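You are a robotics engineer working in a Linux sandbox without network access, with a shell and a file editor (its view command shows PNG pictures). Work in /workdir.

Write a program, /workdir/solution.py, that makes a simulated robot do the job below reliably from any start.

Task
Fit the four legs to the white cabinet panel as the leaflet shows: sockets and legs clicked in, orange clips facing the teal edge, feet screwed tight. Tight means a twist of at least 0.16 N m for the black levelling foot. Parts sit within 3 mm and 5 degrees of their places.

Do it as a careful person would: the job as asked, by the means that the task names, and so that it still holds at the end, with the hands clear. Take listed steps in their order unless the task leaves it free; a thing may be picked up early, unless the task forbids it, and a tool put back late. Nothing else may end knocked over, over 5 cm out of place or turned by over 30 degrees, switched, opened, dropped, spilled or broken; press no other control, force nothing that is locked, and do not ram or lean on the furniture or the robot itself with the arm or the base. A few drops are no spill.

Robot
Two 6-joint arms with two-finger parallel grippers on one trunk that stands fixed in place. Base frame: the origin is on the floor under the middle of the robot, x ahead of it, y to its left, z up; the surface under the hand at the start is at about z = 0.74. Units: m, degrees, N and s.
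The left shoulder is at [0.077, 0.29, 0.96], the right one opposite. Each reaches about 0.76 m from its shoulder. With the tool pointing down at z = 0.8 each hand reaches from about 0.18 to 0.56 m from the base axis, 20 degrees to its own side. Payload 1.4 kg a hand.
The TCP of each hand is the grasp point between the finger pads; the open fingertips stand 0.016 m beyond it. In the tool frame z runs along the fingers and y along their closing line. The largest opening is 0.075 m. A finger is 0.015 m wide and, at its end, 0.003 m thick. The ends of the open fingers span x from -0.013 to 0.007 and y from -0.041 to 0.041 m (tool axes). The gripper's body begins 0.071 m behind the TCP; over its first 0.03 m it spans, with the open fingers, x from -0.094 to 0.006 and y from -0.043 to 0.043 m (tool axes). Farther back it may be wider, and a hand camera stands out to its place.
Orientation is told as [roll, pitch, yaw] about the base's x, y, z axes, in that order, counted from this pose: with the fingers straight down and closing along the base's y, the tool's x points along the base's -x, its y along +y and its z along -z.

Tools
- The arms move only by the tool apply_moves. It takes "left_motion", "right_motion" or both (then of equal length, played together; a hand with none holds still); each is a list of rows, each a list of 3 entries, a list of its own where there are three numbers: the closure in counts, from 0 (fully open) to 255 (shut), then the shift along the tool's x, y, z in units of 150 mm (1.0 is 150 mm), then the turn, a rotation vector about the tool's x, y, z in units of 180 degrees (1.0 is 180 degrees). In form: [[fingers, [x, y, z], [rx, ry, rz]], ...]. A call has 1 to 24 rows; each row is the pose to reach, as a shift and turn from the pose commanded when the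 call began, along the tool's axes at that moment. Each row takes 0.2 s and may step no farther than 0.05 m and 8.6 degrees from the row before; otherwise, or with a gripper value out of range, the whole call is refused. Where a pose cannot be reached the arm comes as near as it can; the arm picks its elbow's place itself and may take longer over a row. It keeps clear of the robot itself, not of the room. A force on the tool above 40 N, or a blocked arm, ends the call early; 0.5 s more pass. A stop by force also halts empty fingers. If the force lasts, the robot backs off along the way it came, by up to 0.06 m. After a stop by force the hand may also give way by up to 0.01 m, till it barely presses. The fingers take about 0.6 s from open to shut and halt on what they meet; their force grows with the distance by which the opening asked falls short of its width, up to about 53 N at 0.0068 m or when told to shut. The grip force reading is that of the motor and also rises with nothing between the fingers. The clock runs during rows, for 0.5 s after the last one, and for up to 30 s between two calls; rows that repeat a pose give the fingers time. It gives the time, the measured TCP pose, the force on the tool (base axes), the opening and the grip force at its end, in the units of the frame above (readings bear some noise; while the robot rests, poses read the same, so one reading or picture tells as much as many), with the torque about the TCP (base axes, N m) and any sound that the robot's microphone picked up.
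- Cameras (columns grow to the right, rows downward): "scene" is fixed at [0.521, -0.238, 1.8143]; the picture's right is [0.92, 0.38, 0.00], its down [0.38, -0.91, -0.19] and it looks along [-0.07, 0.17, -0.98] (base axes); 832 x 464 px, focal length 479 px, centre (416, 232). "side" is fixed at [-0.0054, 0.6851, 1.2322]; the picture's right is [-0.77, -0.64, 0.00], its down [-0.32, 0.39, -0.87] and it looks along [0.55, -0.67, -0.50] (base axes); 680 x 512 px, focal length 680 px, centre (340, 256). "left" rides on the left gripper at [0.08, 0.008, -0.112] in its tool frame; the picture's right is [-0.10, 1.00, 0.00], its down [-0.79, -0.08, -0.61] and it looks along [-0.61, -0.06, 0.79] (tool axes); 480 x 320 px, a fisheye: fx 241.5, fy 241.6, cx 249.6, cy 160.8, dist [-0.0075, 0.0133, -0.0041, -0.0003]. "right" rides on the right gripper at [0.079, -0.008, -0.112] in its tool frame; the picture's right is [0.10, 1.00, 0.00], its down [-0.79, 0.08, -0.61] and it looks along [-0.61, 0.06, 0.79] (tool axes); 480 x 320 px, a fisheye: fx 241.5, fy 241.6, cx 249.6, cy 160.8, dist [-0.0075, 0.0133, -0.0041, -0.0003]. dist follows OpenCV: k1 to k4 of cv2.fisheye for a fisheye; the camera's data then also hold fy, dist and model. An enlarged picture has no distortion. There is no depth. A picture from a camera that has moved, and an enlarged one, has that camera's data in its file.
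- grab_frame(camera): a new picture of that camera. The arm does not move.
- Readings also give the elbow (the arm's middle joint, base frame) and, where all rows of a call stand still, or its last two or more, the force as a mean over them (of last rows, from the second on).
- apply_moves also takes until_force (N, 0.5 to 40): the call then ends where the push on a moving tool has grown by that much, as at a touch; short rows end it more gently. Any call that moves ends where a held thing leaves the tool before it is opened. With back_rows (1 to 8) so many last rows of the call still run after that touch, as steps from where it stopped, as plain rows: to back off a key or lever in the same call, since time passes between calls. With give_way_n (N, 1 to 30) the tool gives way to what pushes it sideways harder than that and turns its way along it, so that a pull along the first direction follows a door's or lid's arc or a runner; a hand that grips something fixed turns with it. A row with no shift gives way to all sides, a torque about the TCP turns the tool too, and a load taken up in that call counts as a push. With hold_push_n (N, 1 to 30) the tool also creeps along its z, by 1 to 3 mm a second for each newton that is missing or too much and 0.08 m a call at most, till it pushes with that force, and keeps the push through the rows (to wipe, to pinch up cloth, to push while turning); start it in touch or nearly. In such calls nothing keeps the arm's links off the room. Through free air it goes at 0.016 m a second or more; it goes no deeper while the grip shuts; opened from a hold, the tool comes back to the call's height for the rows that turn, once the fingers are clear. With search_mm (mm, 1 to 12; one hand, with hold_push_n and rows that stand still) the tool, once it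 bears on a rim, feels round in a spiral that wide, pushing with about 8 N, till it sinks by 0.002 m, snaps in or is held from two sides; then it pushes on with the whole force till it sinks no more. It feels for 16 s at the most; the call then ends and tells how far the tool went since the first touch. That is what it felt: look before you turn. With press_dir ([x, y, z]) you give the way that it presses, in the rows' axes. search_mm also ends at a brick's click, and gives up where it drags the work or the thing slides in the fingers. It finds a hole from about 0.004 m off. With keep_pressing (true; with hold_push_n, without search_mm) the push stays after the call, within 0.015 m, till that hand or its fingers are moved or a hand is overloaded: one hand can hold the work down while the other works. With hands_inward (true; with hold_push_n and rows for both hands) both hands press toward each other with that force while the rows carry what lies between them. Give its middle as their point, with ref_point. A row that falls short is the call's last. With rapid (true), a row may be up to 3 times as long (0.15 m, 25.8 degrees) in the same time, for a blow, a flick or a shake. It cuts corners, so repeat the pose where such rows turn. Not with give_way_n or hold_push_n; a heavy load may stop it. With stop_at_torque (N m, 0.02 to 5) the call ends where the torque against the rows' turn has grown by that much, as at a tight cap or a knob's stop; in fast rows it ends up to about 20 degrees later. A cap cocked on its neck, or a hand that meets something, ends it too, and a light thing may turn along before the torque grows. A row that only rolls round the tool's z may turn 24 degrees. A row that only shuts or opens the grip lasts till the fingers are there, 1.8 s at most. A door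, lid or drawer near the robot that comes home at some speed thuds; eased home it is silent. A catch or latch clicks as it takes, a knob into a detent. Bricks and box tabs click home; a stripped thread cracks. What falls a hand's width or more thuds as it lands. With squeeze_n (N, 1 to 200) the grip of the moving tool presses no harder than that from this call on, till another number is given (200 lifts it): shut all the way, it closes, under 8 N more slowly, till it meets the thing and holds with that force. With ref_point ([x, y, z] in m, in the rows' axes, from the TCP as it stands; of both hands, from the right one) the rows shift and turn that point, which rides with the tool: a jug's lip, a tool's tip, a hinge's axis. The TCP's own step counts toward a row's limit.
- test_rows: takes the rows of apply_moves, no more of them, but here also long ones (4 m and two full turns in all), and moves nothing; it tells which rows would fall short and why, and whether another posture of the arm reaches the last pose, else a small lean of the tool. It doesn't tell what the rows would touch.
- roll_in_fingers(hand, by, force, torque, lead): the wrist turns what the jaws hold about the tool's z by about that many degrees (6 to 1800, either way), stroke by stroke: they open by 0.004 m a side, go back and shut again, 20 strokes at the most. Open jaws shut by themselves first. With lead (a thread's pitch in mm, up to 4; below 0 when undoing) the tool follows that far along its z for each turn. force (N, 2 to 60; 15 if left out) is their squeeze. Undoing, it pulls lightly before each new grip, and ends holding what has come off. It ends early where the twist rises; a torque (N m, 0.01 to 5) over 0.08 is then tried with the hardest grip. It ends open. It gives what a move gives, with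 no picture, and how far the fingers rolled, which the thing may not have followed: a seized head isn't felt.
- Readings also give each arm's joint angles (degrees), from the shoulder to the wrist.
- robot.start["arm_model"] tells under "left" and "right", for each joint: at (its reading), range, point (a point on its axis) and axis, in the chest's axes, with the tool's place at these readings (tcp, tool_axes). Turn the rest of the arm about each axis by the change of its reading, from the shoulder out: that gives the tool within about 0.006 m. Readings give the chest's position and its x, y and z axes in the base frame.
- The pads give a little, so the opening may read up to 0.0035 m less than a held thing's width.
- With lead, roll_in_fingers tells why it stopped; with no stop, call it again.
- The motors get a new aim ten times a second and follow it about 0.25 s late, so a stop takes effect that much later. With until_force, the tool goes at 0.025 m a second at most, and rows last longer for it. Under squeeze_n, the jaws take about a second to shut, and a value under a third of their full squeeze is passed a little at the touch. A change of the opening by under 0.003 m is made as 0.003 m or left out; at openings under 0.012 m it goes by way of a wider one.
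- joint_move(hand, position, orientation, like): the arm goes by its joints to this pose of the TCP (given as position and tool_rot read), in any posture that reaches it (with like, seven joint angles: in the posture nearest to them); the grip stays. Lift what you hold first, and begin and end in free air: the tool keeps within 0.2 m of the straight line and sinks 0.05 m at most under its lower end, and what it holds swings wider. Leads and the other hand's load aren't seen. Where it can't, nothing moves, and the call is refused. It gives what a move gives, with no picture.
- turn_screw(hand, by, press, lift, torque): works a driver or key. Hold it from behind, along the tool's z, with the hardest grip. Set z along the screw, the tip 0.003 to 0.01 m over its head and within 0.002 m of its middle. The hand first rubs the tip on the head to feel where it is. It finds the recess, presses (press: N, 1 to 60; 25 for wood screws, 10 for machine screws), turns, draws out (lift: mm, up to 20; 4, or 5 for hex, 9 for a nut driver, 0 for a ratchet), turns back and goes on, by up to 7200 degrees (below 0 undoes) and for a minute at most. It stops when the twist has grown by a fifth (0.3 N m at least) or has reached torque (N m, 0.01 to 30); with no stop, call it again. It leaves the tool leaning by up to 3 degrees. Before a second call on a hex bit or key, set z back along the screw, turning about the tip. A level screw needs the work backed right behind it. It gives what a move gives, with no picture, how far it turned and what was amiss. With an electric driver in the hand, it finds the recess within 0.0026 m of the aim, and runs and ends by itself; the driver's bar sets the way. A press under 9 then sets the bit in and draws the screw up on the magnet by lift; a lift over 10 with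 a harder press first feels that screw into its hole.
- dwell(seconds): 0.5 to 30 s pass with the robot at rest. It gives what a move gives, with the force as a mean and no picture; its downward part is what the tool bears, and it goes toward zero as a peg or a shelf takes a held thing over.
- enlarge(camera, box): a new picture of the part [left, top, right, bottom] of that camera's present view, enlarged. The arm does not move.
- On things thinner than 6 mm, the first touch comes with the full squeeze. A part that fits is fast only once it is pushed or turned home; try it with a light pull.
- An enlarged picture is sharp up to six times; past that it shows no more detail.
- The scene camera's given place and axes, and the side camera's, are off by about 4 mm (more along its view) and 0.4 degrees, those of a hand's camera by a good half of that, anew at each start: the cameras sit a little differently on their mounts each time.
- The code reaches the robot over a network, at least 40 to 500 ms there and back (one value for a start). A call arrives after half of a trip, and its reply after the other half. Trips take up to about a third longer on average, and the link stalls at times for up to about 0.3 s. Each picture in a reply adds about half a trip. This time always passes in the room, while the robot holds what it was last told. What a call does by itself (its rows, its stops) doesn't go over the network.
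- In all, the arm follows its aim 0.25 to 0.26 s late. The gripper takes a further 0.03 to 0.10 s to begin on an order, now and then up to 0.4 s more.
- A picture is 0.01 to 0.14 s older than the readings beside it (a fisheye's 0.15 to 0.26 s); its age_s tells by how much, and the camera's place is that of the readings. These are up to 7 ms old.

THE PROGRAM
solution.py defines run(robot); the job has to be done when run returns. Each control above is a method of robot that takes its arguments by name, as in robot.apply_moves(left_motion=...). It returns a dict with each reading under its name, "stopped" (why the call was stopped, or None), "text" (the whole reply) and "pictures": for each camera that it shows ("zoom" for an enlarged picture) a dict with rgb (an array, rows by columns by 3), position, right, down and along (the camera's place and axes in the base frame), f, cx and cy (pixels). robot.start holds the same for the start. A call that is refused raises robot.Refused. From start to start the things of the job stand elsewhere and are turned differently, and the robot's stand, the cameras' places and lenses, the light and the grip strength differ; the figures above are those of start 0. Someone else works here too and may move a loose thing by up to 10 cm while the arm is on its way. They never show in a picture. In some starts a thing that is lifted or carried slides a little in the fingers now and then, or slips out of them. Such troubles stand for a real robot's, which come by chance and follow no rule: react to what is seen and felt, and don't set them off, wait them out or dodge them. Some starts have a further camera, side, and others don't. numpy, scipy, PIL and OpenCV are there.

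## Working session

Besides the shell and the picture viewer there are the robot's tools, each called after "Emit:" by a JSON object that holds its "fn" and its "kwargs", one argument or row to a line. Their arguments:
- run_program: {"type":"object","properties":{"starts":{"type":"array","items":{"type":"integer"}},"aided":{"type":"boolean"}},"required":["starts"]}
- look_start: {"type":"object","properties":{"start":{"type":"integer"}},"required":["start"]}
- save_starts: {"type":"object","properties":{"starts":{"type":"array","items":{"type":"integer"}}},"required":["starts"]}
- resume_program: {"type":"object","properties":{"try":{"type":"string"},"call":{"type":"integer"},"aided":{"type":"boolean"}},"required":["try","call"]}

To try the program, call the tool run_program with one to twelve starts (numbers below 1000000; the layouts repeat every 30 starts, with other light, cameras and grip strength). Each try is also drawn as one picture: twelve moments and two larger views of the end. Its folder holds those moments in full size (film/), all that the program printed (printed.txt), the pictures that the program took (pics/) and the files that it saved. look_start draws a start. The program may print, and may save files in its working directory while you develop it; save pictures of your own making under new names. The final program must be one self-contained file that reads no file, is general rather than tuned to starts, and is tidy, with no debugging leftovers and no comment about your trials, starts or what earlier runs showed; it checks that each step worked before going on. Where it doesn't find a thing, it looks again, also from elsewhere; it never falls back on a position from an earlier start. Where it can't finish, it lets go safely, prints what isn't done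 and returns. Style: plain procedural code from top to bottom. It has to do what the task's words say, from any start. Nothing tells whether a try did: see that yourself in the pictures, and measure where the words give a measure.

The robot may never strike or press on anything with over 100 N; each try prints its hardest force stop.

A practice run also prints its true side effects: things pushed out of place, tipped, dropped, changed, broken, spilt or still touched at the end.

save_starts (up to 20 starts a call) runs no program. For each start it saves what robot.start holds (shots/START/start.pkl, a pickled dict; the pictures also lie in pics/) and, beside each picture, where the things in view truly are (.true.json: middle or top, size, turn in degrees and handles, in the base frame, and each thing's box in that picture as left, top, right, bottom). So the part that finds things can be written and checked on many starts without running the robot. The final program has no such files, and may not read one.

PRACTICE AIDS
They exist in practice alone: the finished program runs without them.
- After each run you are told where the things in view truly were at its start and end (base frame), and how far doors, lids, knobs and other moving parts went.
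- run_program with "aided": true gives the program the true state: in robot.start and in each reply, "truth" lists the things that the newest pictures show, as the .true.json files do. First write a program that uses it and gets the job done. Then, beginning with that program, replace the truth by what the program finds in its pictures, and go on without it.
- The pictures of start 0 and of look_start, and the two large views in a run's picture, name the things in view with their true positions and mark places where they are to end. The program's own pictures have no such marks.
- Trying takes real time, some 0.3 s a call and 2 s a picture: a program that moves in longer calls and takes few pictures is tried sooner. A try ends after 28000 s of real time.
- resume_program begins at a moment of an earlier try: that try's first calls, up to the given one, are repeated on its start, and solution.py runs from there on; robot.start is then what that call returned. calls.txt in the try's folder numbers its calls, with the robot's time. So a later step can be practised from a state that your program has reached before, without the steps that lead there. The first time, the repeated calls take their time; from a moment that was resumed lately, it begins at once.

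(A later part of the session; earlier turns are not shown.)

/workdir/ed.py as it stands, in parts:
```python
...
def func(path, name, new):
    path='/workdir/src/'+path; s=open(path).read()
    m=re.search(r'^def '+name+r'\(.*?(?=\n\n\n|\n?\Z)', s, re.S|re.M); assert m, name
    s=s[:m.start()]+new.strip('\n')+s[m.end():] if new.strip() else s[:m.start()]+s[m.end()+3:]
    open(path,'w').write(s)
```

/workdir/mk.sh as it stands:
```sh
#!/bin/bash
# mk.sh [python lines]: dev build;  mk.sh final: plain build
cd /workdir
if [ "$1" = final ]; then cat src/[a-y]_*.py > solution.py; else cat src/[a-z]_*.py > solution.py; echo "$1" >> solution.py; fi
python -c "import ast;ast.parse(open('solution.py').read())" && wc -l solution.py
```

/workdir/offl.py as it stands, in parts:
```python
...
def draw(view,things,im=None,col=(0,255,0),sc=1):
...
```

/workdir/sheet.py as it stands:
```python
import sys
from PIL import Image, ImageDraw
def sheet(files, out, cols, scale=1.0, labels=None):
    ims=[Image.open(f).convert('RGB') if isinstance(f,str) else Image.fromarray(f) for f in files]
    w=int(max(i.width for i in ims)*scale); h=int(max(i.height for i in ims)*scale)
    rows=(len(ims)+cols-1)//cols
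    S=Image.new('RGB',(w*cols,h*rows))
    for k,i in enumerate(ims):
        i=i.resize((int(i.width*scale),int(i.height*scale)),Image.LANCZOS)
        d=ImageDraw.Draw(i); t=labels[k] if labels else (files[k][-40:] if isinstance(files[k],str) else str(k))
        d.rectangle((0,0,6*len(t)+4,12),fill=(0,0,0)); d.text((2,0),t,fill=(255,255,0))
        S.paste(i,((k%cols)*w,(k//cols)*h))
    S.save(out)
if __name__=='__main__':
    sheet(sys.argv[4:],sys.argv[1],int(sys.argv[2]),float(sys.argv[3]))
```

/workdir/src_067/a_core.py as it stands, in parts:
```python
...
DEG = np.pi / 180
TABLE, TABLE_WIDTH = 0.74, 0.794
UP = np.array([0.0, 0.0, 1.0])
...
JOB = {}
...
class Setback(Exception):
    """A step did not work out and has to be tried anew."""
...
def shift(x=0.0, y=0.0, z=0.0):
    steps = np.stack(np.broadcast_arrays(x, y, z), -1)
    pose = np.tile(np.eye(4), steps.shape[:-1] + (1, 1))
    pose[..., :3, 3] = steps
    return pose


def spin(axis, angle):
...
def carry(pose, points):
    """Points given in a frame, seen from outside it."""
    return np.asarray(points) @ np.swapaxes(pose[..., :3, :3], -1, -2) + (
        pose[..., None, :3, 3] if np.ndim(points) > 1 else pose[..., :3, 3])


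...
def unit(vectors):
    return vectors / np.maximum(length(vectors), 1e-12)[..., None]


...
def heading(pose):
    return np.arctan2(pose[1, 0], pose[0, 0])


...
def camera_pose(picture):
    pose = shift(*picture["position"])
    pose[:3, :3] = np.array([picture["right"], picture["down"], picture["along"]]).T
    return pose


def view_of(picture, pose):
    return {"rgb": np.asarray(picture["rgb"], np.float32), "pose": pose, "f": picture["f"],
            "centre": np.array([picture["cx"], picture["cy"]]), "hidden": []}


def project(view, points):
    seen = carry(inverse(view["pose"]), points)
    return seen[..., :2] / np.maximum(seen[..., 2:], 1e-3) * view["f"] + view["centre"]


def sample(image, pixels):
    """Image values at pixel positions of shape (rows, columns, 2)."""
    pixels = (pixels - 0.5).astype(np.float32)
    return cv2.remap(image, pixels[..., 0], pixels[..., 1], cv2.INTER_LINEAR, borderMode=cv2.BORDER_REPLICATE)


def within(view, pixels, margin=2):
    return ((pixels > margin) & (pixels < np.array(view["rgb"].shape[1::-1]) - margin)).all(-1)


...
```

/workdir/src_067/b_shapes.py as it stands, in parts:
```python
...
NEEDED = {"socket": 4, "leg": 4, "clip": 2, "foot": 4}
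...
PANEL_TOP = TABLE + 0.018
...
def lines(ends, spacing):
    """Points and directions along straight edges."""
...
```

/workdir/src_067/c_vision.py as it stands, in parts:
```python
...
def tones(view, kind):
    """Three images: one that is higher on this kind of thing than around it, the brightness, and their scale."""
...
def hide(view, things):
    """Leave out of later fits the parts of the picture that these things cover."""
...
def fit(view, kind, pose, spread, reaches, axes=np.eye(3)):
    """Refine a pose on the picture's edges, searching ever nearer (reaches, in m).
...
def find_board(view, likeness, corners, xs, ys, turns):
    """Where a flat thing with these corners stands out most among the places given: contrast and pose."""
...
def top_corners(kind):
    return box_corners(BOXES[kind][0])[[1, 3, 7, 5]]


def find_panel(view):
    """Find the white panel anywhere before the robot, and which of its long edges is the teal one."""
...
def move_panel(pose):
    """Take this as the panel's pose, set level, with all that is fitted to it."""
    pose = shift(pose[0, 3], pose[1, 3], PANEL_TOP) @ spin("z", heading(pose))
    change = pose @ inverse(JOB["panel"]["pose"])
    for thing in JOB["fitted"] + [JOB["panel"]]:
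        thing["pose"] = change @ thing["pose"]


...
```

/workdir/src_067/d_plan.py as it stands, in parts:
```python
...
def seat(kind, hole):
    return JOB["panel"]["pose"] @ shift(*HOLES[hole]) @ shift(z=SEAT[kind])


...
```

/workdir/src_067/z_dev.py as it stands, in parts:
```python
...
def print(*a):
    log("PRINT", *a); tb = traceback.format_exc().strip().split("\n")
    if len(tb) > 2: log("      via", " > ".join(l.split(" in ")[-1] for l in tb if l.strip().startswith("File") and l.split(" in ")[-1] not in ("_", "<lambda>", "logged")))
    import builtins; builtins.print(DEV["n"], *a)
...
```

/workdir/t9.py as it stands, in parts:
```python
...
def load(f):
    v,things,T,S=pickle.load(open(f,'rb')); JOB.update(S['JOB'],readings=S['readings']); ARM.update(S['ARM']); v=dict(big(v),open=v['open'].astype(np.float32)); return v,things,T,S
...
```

```bash
cd /workdir && cat > t70.py <<'E'
exec(open('offl.py').read())
import json
from PIL import Image
def loadview(p):
    d=json.load(open(p+'.json')); d['rgb']=np.array(Image.open(p+'.png').convert('RGB'))
    return view_of(d,camera_pose(d))
def fitted_all(kinds=NEEDED):
    return [{"kind":k,"pose":seat(k,h),"hole":h} for k in kinds for h in range(4) if k!='clip' or h>1]
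if __name__=='__main__':
    JOB.update(panel={'kind':'panel','pose':shift(0.419,0.031,PANEL_TOP)@spin('z',-183*DEG)},fitted=[],fixtures=[])
    JOB['fitted']=fitted_all()
    view=loadview('runs/067_start239/pics/1125_scene')
    corners = top_corners("panel") + PANEL_TOP * UP
    contrast, pose = find_board(view, np.log(tones(view, "panel")[0] + 25), corners, np.arange(0.25, 0.75, 0.008), np.arange(-0.3, 0.3, 0.008), np.arange(0, 180, 4))
    print(contrast,pose[:3,3],heading(pose)/DEG)
    pose = shift(z=PANEL_TOP) @ pose
    label = np.stack(np.meshgrid(np.linspace(0.095, 0.125, 9), np.linspace(-0.04, 0.04, 15), 0.0), -1)[:, :, 0]
    teal = [np.diff(np.log(sample(view["rgb"], project(view, carry(pose, label * (side, 1, 1)))) + 10))[..., 0].mean() for side in (1, -1)]
    print(teal)
    move_panel(pose @ spin("z", np.pi * (teal[1] > teal[0])))
    hide(view, JOB["fitted"])
    panel = fit(view, "panel", JOB["panel"]["pose"], (0.01, 0.01, 0.01, 0.003, 0.003, 0.1), (0.012, 0.008, 0.005, 0.003, 0.002, 0.001))
    print(panel['share'],panel['outline'],panel['pose'][:3,3],heading(panel['pose'])/DEG)
    im=cv2.resize(view['rgb'].astype(np.uint8),None,fx=5,fy=5,interpolation=cv2.INTER_CUBIC)
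    im=draw(view,[panel],im,sc=5)
    c=(project(view,np.array([0.419,0.031,0.76]))*5).astype(int)
    Image.fromarray(im[c[1]-450:c[1]+450,c[0]-550:c[0]+550]).save('o.png')
E
python t70.py
```

```text
0.26190785 [0.386 0.004 0.   ] 88.0
[np.float32(-0.054443143), np.float32(-0.06733527)]
0.6939890710382514 183 [0.3884 0.008  0.7739] 87.05777612227494
```

View /workdir/o.png

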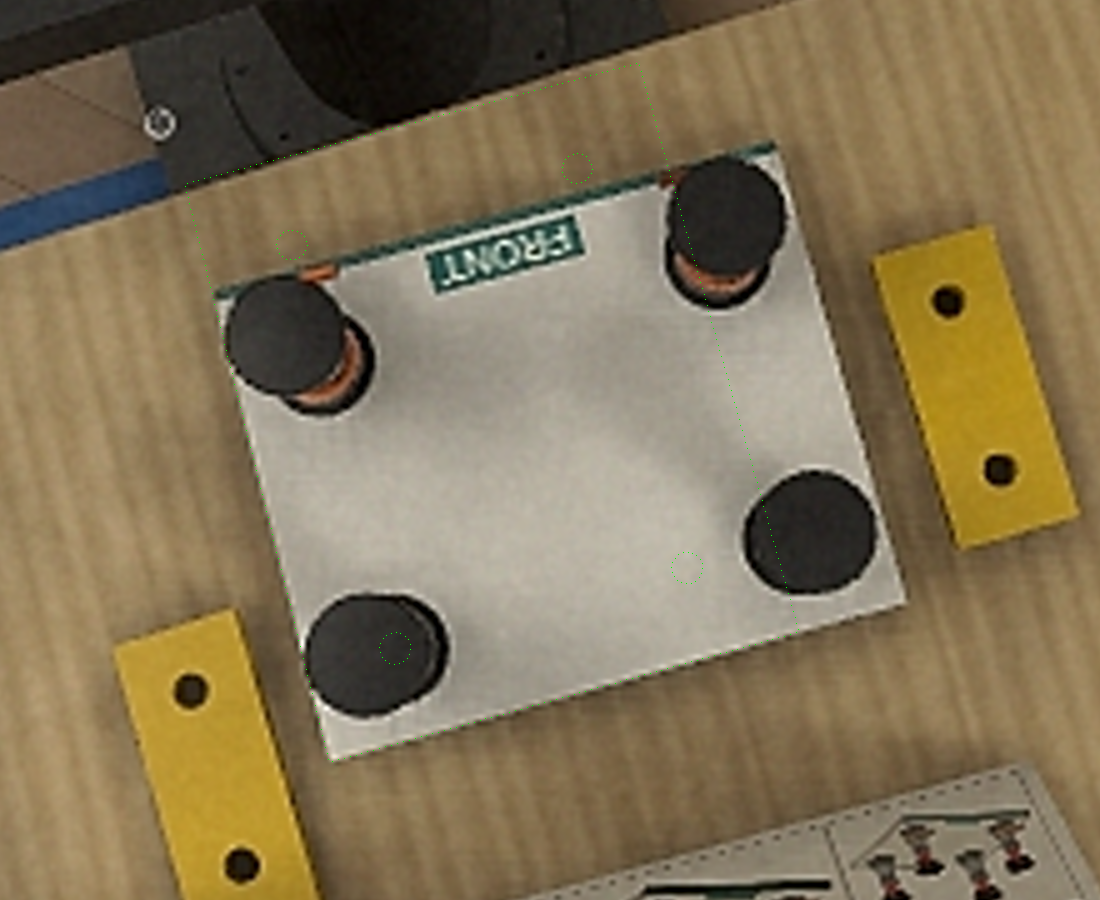

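```bash
cd /workdir && cat > /tmp/e1.py <<'E'
from ed import *
func('c_vision.py','find_panel','''def find_panel(view):
    """Find the white panel anywhere before the robot, or else where it last lay, and which edge is the teal one."""
    xs, ys, white = np.arange(0.25, 0.75, 0.008), np.arange(-0.3, 0.3, 0.008), np.log(tones(view, "panel")[0] + 25)
    wood = np.percentile(sample(white, project(view, np.stack(np.meshgrid(xs, ys, TABLE), -1)[:, :, 0])), 35)
    anywhere = find_board(view, np.maximum(white, wood), top_corners("panel") + PANEL_TOP * UP, xs, ys,
                          np.arange(0, 180, 4))[1]
    label = np.stack(np.meshgrid(np.linspace(0.095, 0.125, 9), np.linspace(-0.04, 0.04, 15), 0.0), -1)[:, :, 0]
    last = JOB["panel"]["pose"]
    for pose in (shift(z=PANEL_TOP) @ anywhere, last):
        teal = [np.diff(np.log(sample(view["rgb"], project(view, carry(pose, label * (side, 1, 1)))) + 10))[..., 0]
                for side in (1, -1)]
        tealer = np.mean(teal[0] - teal[1])
        move_panel(pose @ spin("z", np.pi * (tealer < 0)))
        hide(view, JOB["fitted"])
        panel = fit(view, "panel", JOB["panel"]["pose"], (0.01, 0.01, 0.01, 0.003, 0.003, 0.1),
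                    (0.012, 0.008, 0.005, 0.003, 0.002, 0.001))
        if panel["share"] > 0.6 and abs(tealer) > 0.05:
            move_panel(panel["pose"])
            return
    move_panel(last)
    raise Setback("the panel is not to be seen")
''')
E
PYTHONPATH=. python /tmp/e1.py && ls runs | sed 's/_start.*//' | sort | uniq -c | tail -20 | tr '\n' ' '; ls runs/*/pics/*scene.png | wc -l; ls shots | wc -l; df -h /workdir | tail -1
cat > t71.py <<'E'
import sys,re
src=open('t70.py').read().split("if __name__")[0]; exec(src)
def margins(view,clamp):
    xs, ys, white = np.arange(0.25, 0.75, 0.008), np.arange(-0.3, 0.3, 0.008), np.log(tones(view, "panel")[0] + 25)
    wood = np.percentile(sample(white, project(view, np.stack(np.meshgrid(xs, ys, TABLE), -1)[:, :, 0])), 35)
    lk=np.maximum(white,wood) if clamp else white
    corners=top_corners("panel") + PANEL_TOP * UP
    points, ways = map(np.concatenate, lines([(corners[k - 1], corners[k]) for k in range(4)], 0.03))
    inward = corners.mean(0) - points
    inward = 0.008 * unit(inward - ways * (inward * ways).sum(1, keepdims=True))
    x, y = (grid.ravel() for grid in np.meshgrid(xs, ys)); S=[]
    for turn in np.arange(0,180,4) * DEG:
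        poses = shift(x, y) @ spin("z", turn)
        inner, outer = (project(view, carry(poses, points + side * inward)) for side in (1, -1))
        S.append((np.clip(sample(lk, inner) - sample(lk, outer), -0.2, 0.4) * within(view, outer)).mean(1))
    S=np.array(S); t,i=np.unravel_index(S.argmax(),S.shape)
    far=(np.hypot(x-x[i],y-y[i])>0.02)[None]|(np.abs((np.arange(45)-t+22)%45-22)>2)[:,None]
    return x[i],y[i],t*4,S.max(),S[far].max()
for run in sorted(sum((glob.glob('runs/%s_*'%r) for r in sys.argv[1:]),[])):
    ps=sorted(glob.glob(run+'/pics/*_scene.png'),key=lambda p:int(re.findall(r'(\d+)_scene',p)[0]))
    out=run[5:]
    for p in (ps[1],ps[-1]):
        v=loadview(p[:-4])
        a,b=margins(v,0),margins(v,1)
        out+='  | old %.2f/%.2f new %.2f/%.2f d=%.3f'%(a[3],a[4],b[3],b[4],np.hypot(a[0]-b[0],a[1]-b[1]))
    print(out,flush=True)
E
timeout 550 python t71.py 067 063 058
```

```text
      1 048       1 049       1 050       1 051       8 052       3 053       1 054       1 055       1 056       1 057      12 058       1 059       1 060       1 061       1 062      12 063       1 064       1 065       1 066      12 067 1643
30
/dev/vda        252G   16G   66G  20% /
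058_start210  | old 0.40/0.23 new 0.39/0.20 d=0.000  | old 0.31/0.22 new 0.26/0.19 d=0.000
058_start211  | old 0.40/0.24 new 0.39/0.21 d=0.008  | old 0.26/0.20 new 0.25/0.16 d=0.000
058_start212  | old 0.39/0.22 new 0.38/0.20 d=0.000  | old 0.27/0.22 new 0.25/0.19 d=0.000
058_start213  | old 0.36/0.22 new 0.36/0.20 d=0.000  | old 0.28/0.21 new 0.27/0.16 d=0.000
058_start214  | old 0.37/0.23 new 0.37/0.20 d=0.000  | old 0.32/0.22 new 0.26/0.13 d=0.000
058_start215  | old 0.40/0.23 new 0.40/0.21 d=0.000  | old 0.30/0.24 new 0.30/0.19 d=0.000
058_start216  | old 0.38/0.22 new 0.38/0.20 d=0.008  | old 0.29/0.20 new 0.25/0.14 d=0.000
058_start218  | old 0.38/0.25 new 0.38/0.23 d=0.000  | old 0.30/0.21 new 0.27/0.20 d=0.011
058_start219  | old 0.39/0.22 new 0.39/0.20 d=0.000  | old 0.30/0.21 new 0.29/0.19 d=0.000
058_start221  | old 0.40/0.24 new 0.38/0.20 d=0.000  | old 0.32/0.21 new 0.28/0.17 d=0.000
058_start233  | old 0.40/0.22 new 0.39/0.21 d=0.000  | old 0.28/0.23 new 0.28/0.19 d=0.000
058_start247  | old 0.39/0.24 new 0.38/0.20 d=0.000  | old 0.36/0.27 new 0.32/0.18 d=0.000
063_start222  | old 0.39/0.26 new 0.38/0.22 d=0.000  | old 0.27/0.21 new 0.24/0.16 d=0.000
063_start223  | old 0.39/0.22 new 0.38/0.21 d=0.000  | old 0.31/0.19 new 0.30/0.19 d=0.000
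063_start224  | old 0.39/0.23 new 0.39/0.20 d=0.000  | old 0.28/0.23 new 0.28/0.19 d=0.008
063_start225  | old 0.40/0.22 new 0.40/0.21 d=0.000  | old 0.40/0.23 new 0.39/0.20 d=0.000
063_start226  | old 0.40/0.22 new 0.40/0.20 d=0.000  | old 0.30/0.21 new 0.25/0.18 d=0.000
063_start227  | old 0.38/0.25 new 0.37/0.20 d=0.000  | old 0.32/0.25 new 0.29/0.18 d=0.000
063_start228  | old 0.40/0.22 new 0.40/0.22 d=0.000  | old 0.28/0.23 new 0.26/0.19 d=0.000
063_start229  | old 0.38/0.23 new 0.37/0.21 d=0.000  | old 0.26/0.21 new 0.24/0.16 d=0.000
063_start230  | old 0.40/0.23 new 0.39/0.20 d=0.000  | old 0.27/0.22 new 0.24/0.16 d=0.000
063_start231  | old 0.36/0.23 new 0.36/0.21 d=0.000  | old 0.24/0.21 new 0.24/0.17 d=0.000
063_start232  | old 0.40/0.23 new 0.39/0.21 d=0.000  | old 0.31/0.22 new 0.31/0.20 d=0.000
063_start277  | old 0.40/0.23 new 0.40/0.20 d=0.000  | old 0.30/0.23 new 0.27/0.17 d=0.008
067_start234  | old 0.40/0.24 new 0.39/0.20 d=0.000  | old 0.31/0.21 new 0.27/0.16 d=0.000
067_start235  | old 0.38/0.24 new 0.38/0.21 d=0.000  | old 0.29/0.22 new 0.26/0.17 d=0.000
067_start236  | old 0.40/0.23 new 0.40/0.20 d=0.000  | old 0.27/0.20 new 0.28/0.17 d=0.000
067_start237  | old 0.38/0.25 new 0.37/0.21 d=0.000  | old 0.31/0.28 new 0.28/0.17 d=0.000
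067_start238  | old 0.40/0.24 new 0.40/0.21 d=0.008  | old 0.26/0.24 new 0.27/0.20 d=0.011
067_start239  | old 0.38/0.28 new 0.38/0.21 d=0.008  | old 0.26/0.26 new 0.26/0.18 d=0.045
067_start240  | old 0.38/0.25 new 0.38/0.20 d=0.000  | old 0.28/0.21 new 0.25/0.18 d=0.000
067_start241  | old 0.40/0.24 new 0.40/0.21 d=0.000  | old 0.27/0.23 new 0.24/0.16 d=0.000
067_start242  | old 0.39/0.21 new 0.38/0.21 d=0.000  | old 0.29/0.19 new 0.24/0.15 d=0.000
067_start243  | old 0.40/0.22 new 0.39/0.20 d=0.000  | old 0.23/0.19 new 0.25/0.17 d=0.000
067_start244  | old 0.39/0.22 new 0.39/0.20 d=0.000  | old 0.30/0.21 new 0.29/0.17 d=0.000
067_start255  | old 0.40/0.22 new 0.40/0.20 d=0.000  | old 0.32/0.22 new 0.29/0.18 d=0.000
```

```bash
cd /workdir && grep -n "def find_panel" -A24 src/c_vision.py | head -30 && cat > t72.py <<'E'
import sys,re
src=open('t70.py').read().split("if __name__")[0]; exec(src)
_fit=fit; R=[]
def fit(*a,**k):
    r=_fit(*a,**k); R.append(r); return r
for run in sorted(sum((glob.glob('runs/%s_*'%r) for r in sys.argv[1:]),[])):
    ps=sorted(glob.glob(run+'/pics/*_scene.png'),key=lambda p:int(re.findall(r'(\d+)_scene',p)[0]))
    out=run[5:]
    JOB.update(panel={'kind':'panel','pose':np.eye(4)},fitted=[],fixtures=[])
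    for p in (ps[1],ps[-1]):
        v=loadview(p[:-4]); R.clear()
        try: find_panel(v); ok='ok'
        except Setback: ok='FAIL'
        pose=JOB['panel']['pose']
        label = np.stack(np.meshgrid(np.linspace(0.095, 0.125, 9), np.linspace(-0.04, 0.04, 15), 0.0), -1)[:, :, 0]
        teal = [np.diff(np.log(sample(v["rgb"], project(v, carry(pose, label * (side, 1, 1)))) + 10))[..., 0].mean() for side in (1, -1)]
        out+=' | %s n=%d share %.2f/%d teal %.2f [%.3f %.3f %.0f]'%(ok,len(R),R[-1]['share'],R[-1]['outline'],teal[0]-teal[1],*pose[:2,3],heading(pose)/DEG)
        JOB['fitted']=fitted_all()
    print(out,flush=True)
E
timeout 550 python t72.py 067 063
```

```text
316:def find_panel(view):
317-    """Find the white panel anywhere before the robot, or else where it last lay, and which edge is the teal one."""
318-    xs, ys, white = np.arange(0.25, 0.75, 0.008), np.arange(-0.3, 0.3, 0.008), np.log(tones(view, "panel")[0] + 25)
319-    wood = np.percentile(sample(white, project(view, np.stack(np.meshgrid(xs, ys, TABLE), -1)[:, :, 0])), 35)
320-    anywhere = find_board(view, np.maximum(white, wood), top_corners("panel") + PANEL_TOP * UP, xs, ys,
321-                          np.arange(0, 180, 4))[1]
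322-    label = np.stack(np.meshgrid(np.linspace(0.095, 0.125, 9), np.linspace(-0.04, 0.04, 15), 0.0), -1)[:, :, 0]
323-    last = JOB["panel"]["pose"]
324-    for pose in (shift(z=PANEL_TOP) @ anywhere, last):
325-        teal = [np.diff(np.log(sample(view["rgb"], project(view, carry(pose, label * (side, 1, 1)))) + 10))[..., 0]
326-                for side in (1, -1)]
327-        tealer = np.mean(teal[0] - teal[1])
328-        move_panel(pose @ spin("z", np.pi * (tealer < 0)))
329-        hide(view, JOB["fitted"])
330-        panel = fit(view, "panel", JOB["panel"]["pose"], (0.01, 0.01, 0.01, 0.003, 0.003, 0.1),
331-                    (0.012, 0.008, 0.005, 0.003, 0.002, 0.001))
332-        if panel["share"] > 0.6 and abs(tealer) > 0.05:
333-            move_panel(panel["pose"])
334-            return
335-    move_panel(last)
336-    raise Setback("the panel is not to be seen")
337-
338-
339-def move_panel(pose):
340-    """Take this as the panel's pose, set level, with all that is fitted to it."""
063_start222 | ok n=1 share 1.00/350 teal 0.16 [0.416 -0.033 178] | ok n=1 share 1.00/199 teal 0.16 [0.411 -0.033 175]
063_start223 | ok n=1 share 1.00/350 teal 0.21 [0.540 -0.141 175] | ok n=1 share 1.00/186 teal 0.21 [0.537 -0.142 173]
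063_start224 | ok n=1 share 1.00/350 teal 0.30 [0.471 0.063 -89] | ok n=1 share 1.00/170 teal 0.29 [0.470 0.068 -91]
063_start225 | ok n=1 share 1.00/350 teal 0.27 [0.455 -0.035 180] | ok n=1 share 1.00/207 teal 0.27 [0.455 -0.034 -180]
063_start226 | ok n=1 share 1.00/350 teal 0.27 [0.528 0.073 177] | ok n=1 share 1.00/172 teal 0.27 [0.526 0.072 178]
063_start227 | ok n=1 share 1.00/350 teal 0.19 [0.461 0.052 90] | ok n=1 share 1.00/198 teal 0.19 [0.458 0.053 88]
063_start228 | ok n=1 share 1.00/350 teal 0.19 [0.489 0.072 180] | ok n=1 share 1.00/202 teal 0.20 [0.483 0.072 178]
063_start229 | ok n=1 share 1.00/350 teal 0.26 [0.394 -0.038 178] | ok n=1 share 0.99/186 teal 0.28 [0.388 -0.032 174]
063_start230 | ok n=1 share 1.00/350 teal 0.17 [0.462 0.023 179] | ok n=1 share 1.00/179 teal 0.17 [0.457 0.025 175]
063_start231 | ok n=1 share 1.00/350 teal 0.25 [0.429 -0.022 -90] | ok n=1 share 1.00/199 teal 0.23 [0.429 -0.019 -94]
063_start232 | ok n=1 share 1.00/350 teal 0.28 [0.545 -0.042 -177] | ok n=1 share 1.00/183 teal 0.28 [0.536 -0.043 -180]
063_start277 | ok n=1 share 1.00/350 teal 0.17 [0.345 -0.028 -180] | ok n=1 share 1.00/206 teal 0.18 [0.345 -0.026 177]
067_start234 | ok n=1 share 1.00/350 teal 0.18 [0.537 0.072 -175] | ok n=1 share 1.00/170 teal 0.18 [0.534 0.077 -177]
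067_start235 | ok n=1 share 1.00/350 teal 0.19 [0.420 0.017 -95] | ok n=1 share 1.00/195 teal 0.18 [0.416 0.021 -97]
067_start236 | ok n=1 share 1.00/350 teal 0.24 [0.504 0.072 180] | ok n=1 share 1.00/186 teal 0.24 [0.499 0.071 180]
067_start237 | ok n=1 share 1.00/350 teal 0.28 [0.405 -0.072 91] | ok n=1 share 1.00/202 teal 0.27 [0.399 -0.073 91]
067_start238 | ok n=1 share 1.00/350 teal 0.24 [0.519 0.057 0] | ok n=1 share 1.00/209 teal 0.23 [0.515 0.055 -1]
067_start239 | ok n=1 share 1.00/350 teal 0.24 [0.421 0.035 177] | ok n=1 share 1.00/180 teal 0.24 [0.420 0.034 177]
067_start240 | ok n=1 share 1.00/350 teal 0.27 [0.458 -0.027 -180] | ok n=1 share 1.00/173 teal 0.27 [0.456 -0.027 179]
067_start241 | ok n=1 share 1.00/350 teal 0.16 [0.506 0.060 180] | ok n=1 share 1.00/206 teal 0.16 [0.502 0.057 179]
067_start242 | ok n=1 share 1.00/350 teal 0.23 [0.425 -0.017 177] | ok n=1 share 1.00/197 teal 0.23 [0.421 -0.014 178]
067_start243 | ok n=1 share 1.00/350 teal 0.19 [0.482 0.017 177] | ok n=1 share 1.00/193 teal 0.19 [0.478 0.017 176]
067_start244 | ok n=1 share 1.00/350 teal 0.21 [0.486 0.029 -176] | ok n=1 share 1.00/200 teal 0.21 [0.480 0.025 -176]
067_start255 | ok n=1 share 1.00/350 teal 0.26 [0.447 -0.024 -180] | ok n=1 share 1.00/174 teal 0.26 [0.440 -0.027 -180]
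```

```bash
cd /workdir && sed -i 's/if panel\["share"\] > 0.6 and abs(tealer) > 0.05:/if panel["share"] > 0.7 and abs(tealer) > 0.05:/' src/c_vision.py && for s in 240 243 255; do echo == $s; cat runs/067_start$s/printed.txt; grep grab_frame runs/067_start$s/calls.txt | awk '{printf "%s(%s) ",$1,$2}'; echo; ls runs/067_start$s/pics | grep scene.png | sort -n | tr '\n' ' '; echo; done; cat sheet.py
```

```text
== 240
Setback: the socket does not stand in its place.
All done.
3(3.4) 76(120.5) 110(183.6) 144(243.1) 184(313.8) 225(387.4) 284(489.9) 332(572.8) 378(658.2) 417(728.8) 462(802.6) 490(854.0) 512(894.9) 537(939.0) 654(1151.0) 697(1220.9) 840(1516.5) 974(1785.2) 1092(2025.9) 1216(2275.8) 1275(2401.2) 
000_scene.png 003_scene.png 092_scene.png 132_scene.png 170_scene.png 214_scene.png 258_scene.png 321_scene.png 371_scene.png 419_scene.png 459_scene.png 505_scene.png 534_scene.png 556_scene.png 581_scene.png 701_scene.png 745_scene.png 892_scene.png 1029_scene.png 1149_scene.png 1275_scene.png 1335_scene.png 
== 243
Setback: the socket is not where it was.
Setback: the leg does not go in.
All done.
3(4.8) 75(156.8) 111(238.4) 148(318.0) 160(346.3) 213(462.0) 242(524.2) 308(671.2) 354(777.8) 386(850.6) 440(968.3) 500(1086.2) 543(1174.6) 585(1262.5) 722(1584.7) 854(1891.5) 973(2155.4) 1099(2438.5) 1118(2482.1) 
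000_scene.png 003_scene.png 096_scene.png 138_scene.png 180_scene.png 193_scene.png 251_scene.png 282_scene.png 352_scene.png 400_scene.png 433_scene.png 489_scene.png 551_scene.png 595_scene.png 638_scene.png 779_scene.png 914_scene.png 1035_scene.png 1163_scene.png 1182_scene.png 
== 255
Setback: the left hand is held up.
All done.
3(3.8) 75(132.1) 108(198.8) 141(263.7) 173(327.5) 206(391.7) 256(497.5) 318(628.3) 387(774.4) 454(909.5) 492(977.1) 515(1013.8) 573(1127.5) 702(1406.2) 825(1672.7) 943(1933.7) 1067(2200.3) 1082(2226.1) 
000_scene.png 003_scene.png 092_scene.png 131_scene.png 168_scene.png 203_scene.png 239_scene.png 293_scene.png 359_scene.png 432_scene.png 502_scene.png 541_scene.png 564_scene.png 624_scene.png 757_scene.png 883_scene.png 1003_scene.png 1129_scene.png 1144_scene.png 
import sys
from PIL import Image, ImageDraw
def sheet(files, out, cols, scale=1.0, labels=None):
    ims=[Image.open(f).convert('RGB') if isinstance(f,str) else Image.fromarray(f) for f in files]
    w=int(max(i.width for i in ims)*scale); h=int(max(i.height for i in ims)*scale)
    rows=(len(ims)+cols-1)//cols
    S=Image.new('RGB',(w*cols,h*rows))
    for k,i in enumerate(ims):
        i=i.resize((int(i.width*scale),int(i.height*scale)),Image.LANCZOS)
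        d=ImageDraw.Draw(i); t=labels[k] if labels else (files[k][-40:] if isinstance(files[k],str) else str(k))
        d.rectangle((0,0,6*len(t)+4,12),fill=(0,0,0)); d.text((2,0),t,fill=(255,255,0))
        S.paste(i,((k%cols)*w,(k//cols)*h))
    S.save(out)
if __name__=='__main__':
    sheet(sys.argv[4:],sys.argv[1],int(sys.argv[2]),float(sys.argv[3]))
```

```bash
cd /workdir && for s in 240 243 255; do echo == $s; head -12 runs/067_start$s/calls.txt | tail -2; done; cat > t73.py <<'E'
import sys,glob,re
exec(open('t70.py').read().split("if __name__")[0])
run,lo,hi=sys.argv[1],int(sys.argv[2]),int(sys.argv[3])
ps=sorted(glob.glob('runs/%s/pics/*_scene.png'%run),key=lambda p:int(re.findall(r'(\d+)_scene',p)[0]))[lo:hi]
ims=[]
for p in ps:
    v=loadview(p[:-4]); px=project(v,np.array([(x,y,0.75) for x in(0.2,0.75) for y in(-0.42,0.45)]))
    l,h=np.maximum(px.min(0),0).astype(int),px.max(0).astype(int)
    ims.append(cv2.resize(v['rgb'].astype(np.uint8)[l[1]:h[1],l[0]:h[0]],None,fx=420/(h[0]-l[0]),fy=420/(h[0]-l[0]),interpolation=cv2.INTER_CUBIC))
sheet(ims,'o.png',4,1.0,[p[-14:] for p in ps])
E
python t73.py 067_start240 1 17
```

```text
== 240
11 19.3 s apply_moves
12 20.5 s dwell
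== 243
11 23.6 s enlarge
12 29.3 s apply_moves
== 255
11 22.1 s enlarge
12 25.4 s apply_moves
```

View /workdir/o.png

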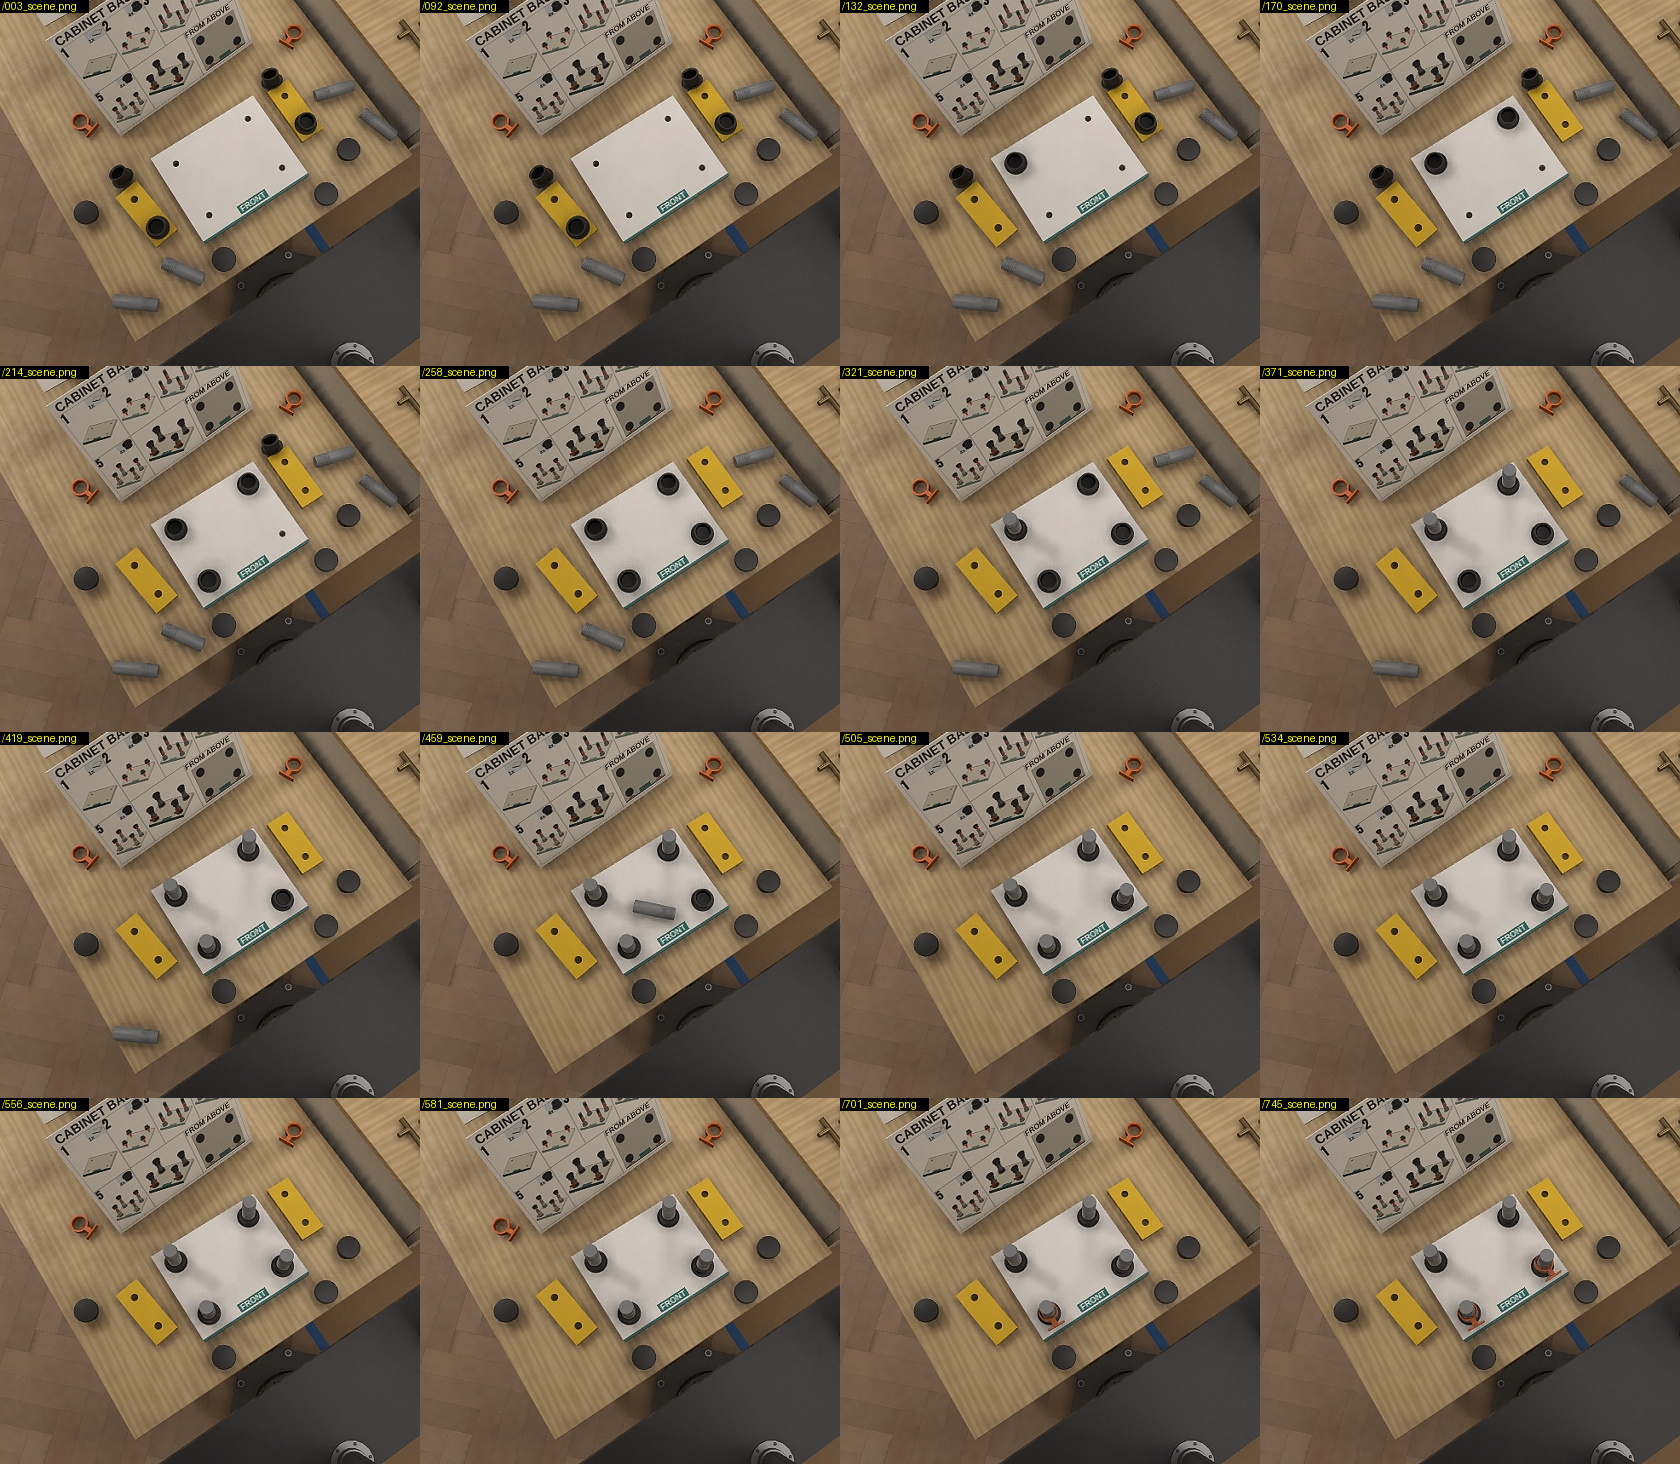

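```bash
cd /workdir && ./mk.sh final && awk 'length>120' solution.py | wc -l && cp solution.py solution_068.py && rm -rf src_068 && cp -r src src_068
```

```text
2157 solution.py
0
```

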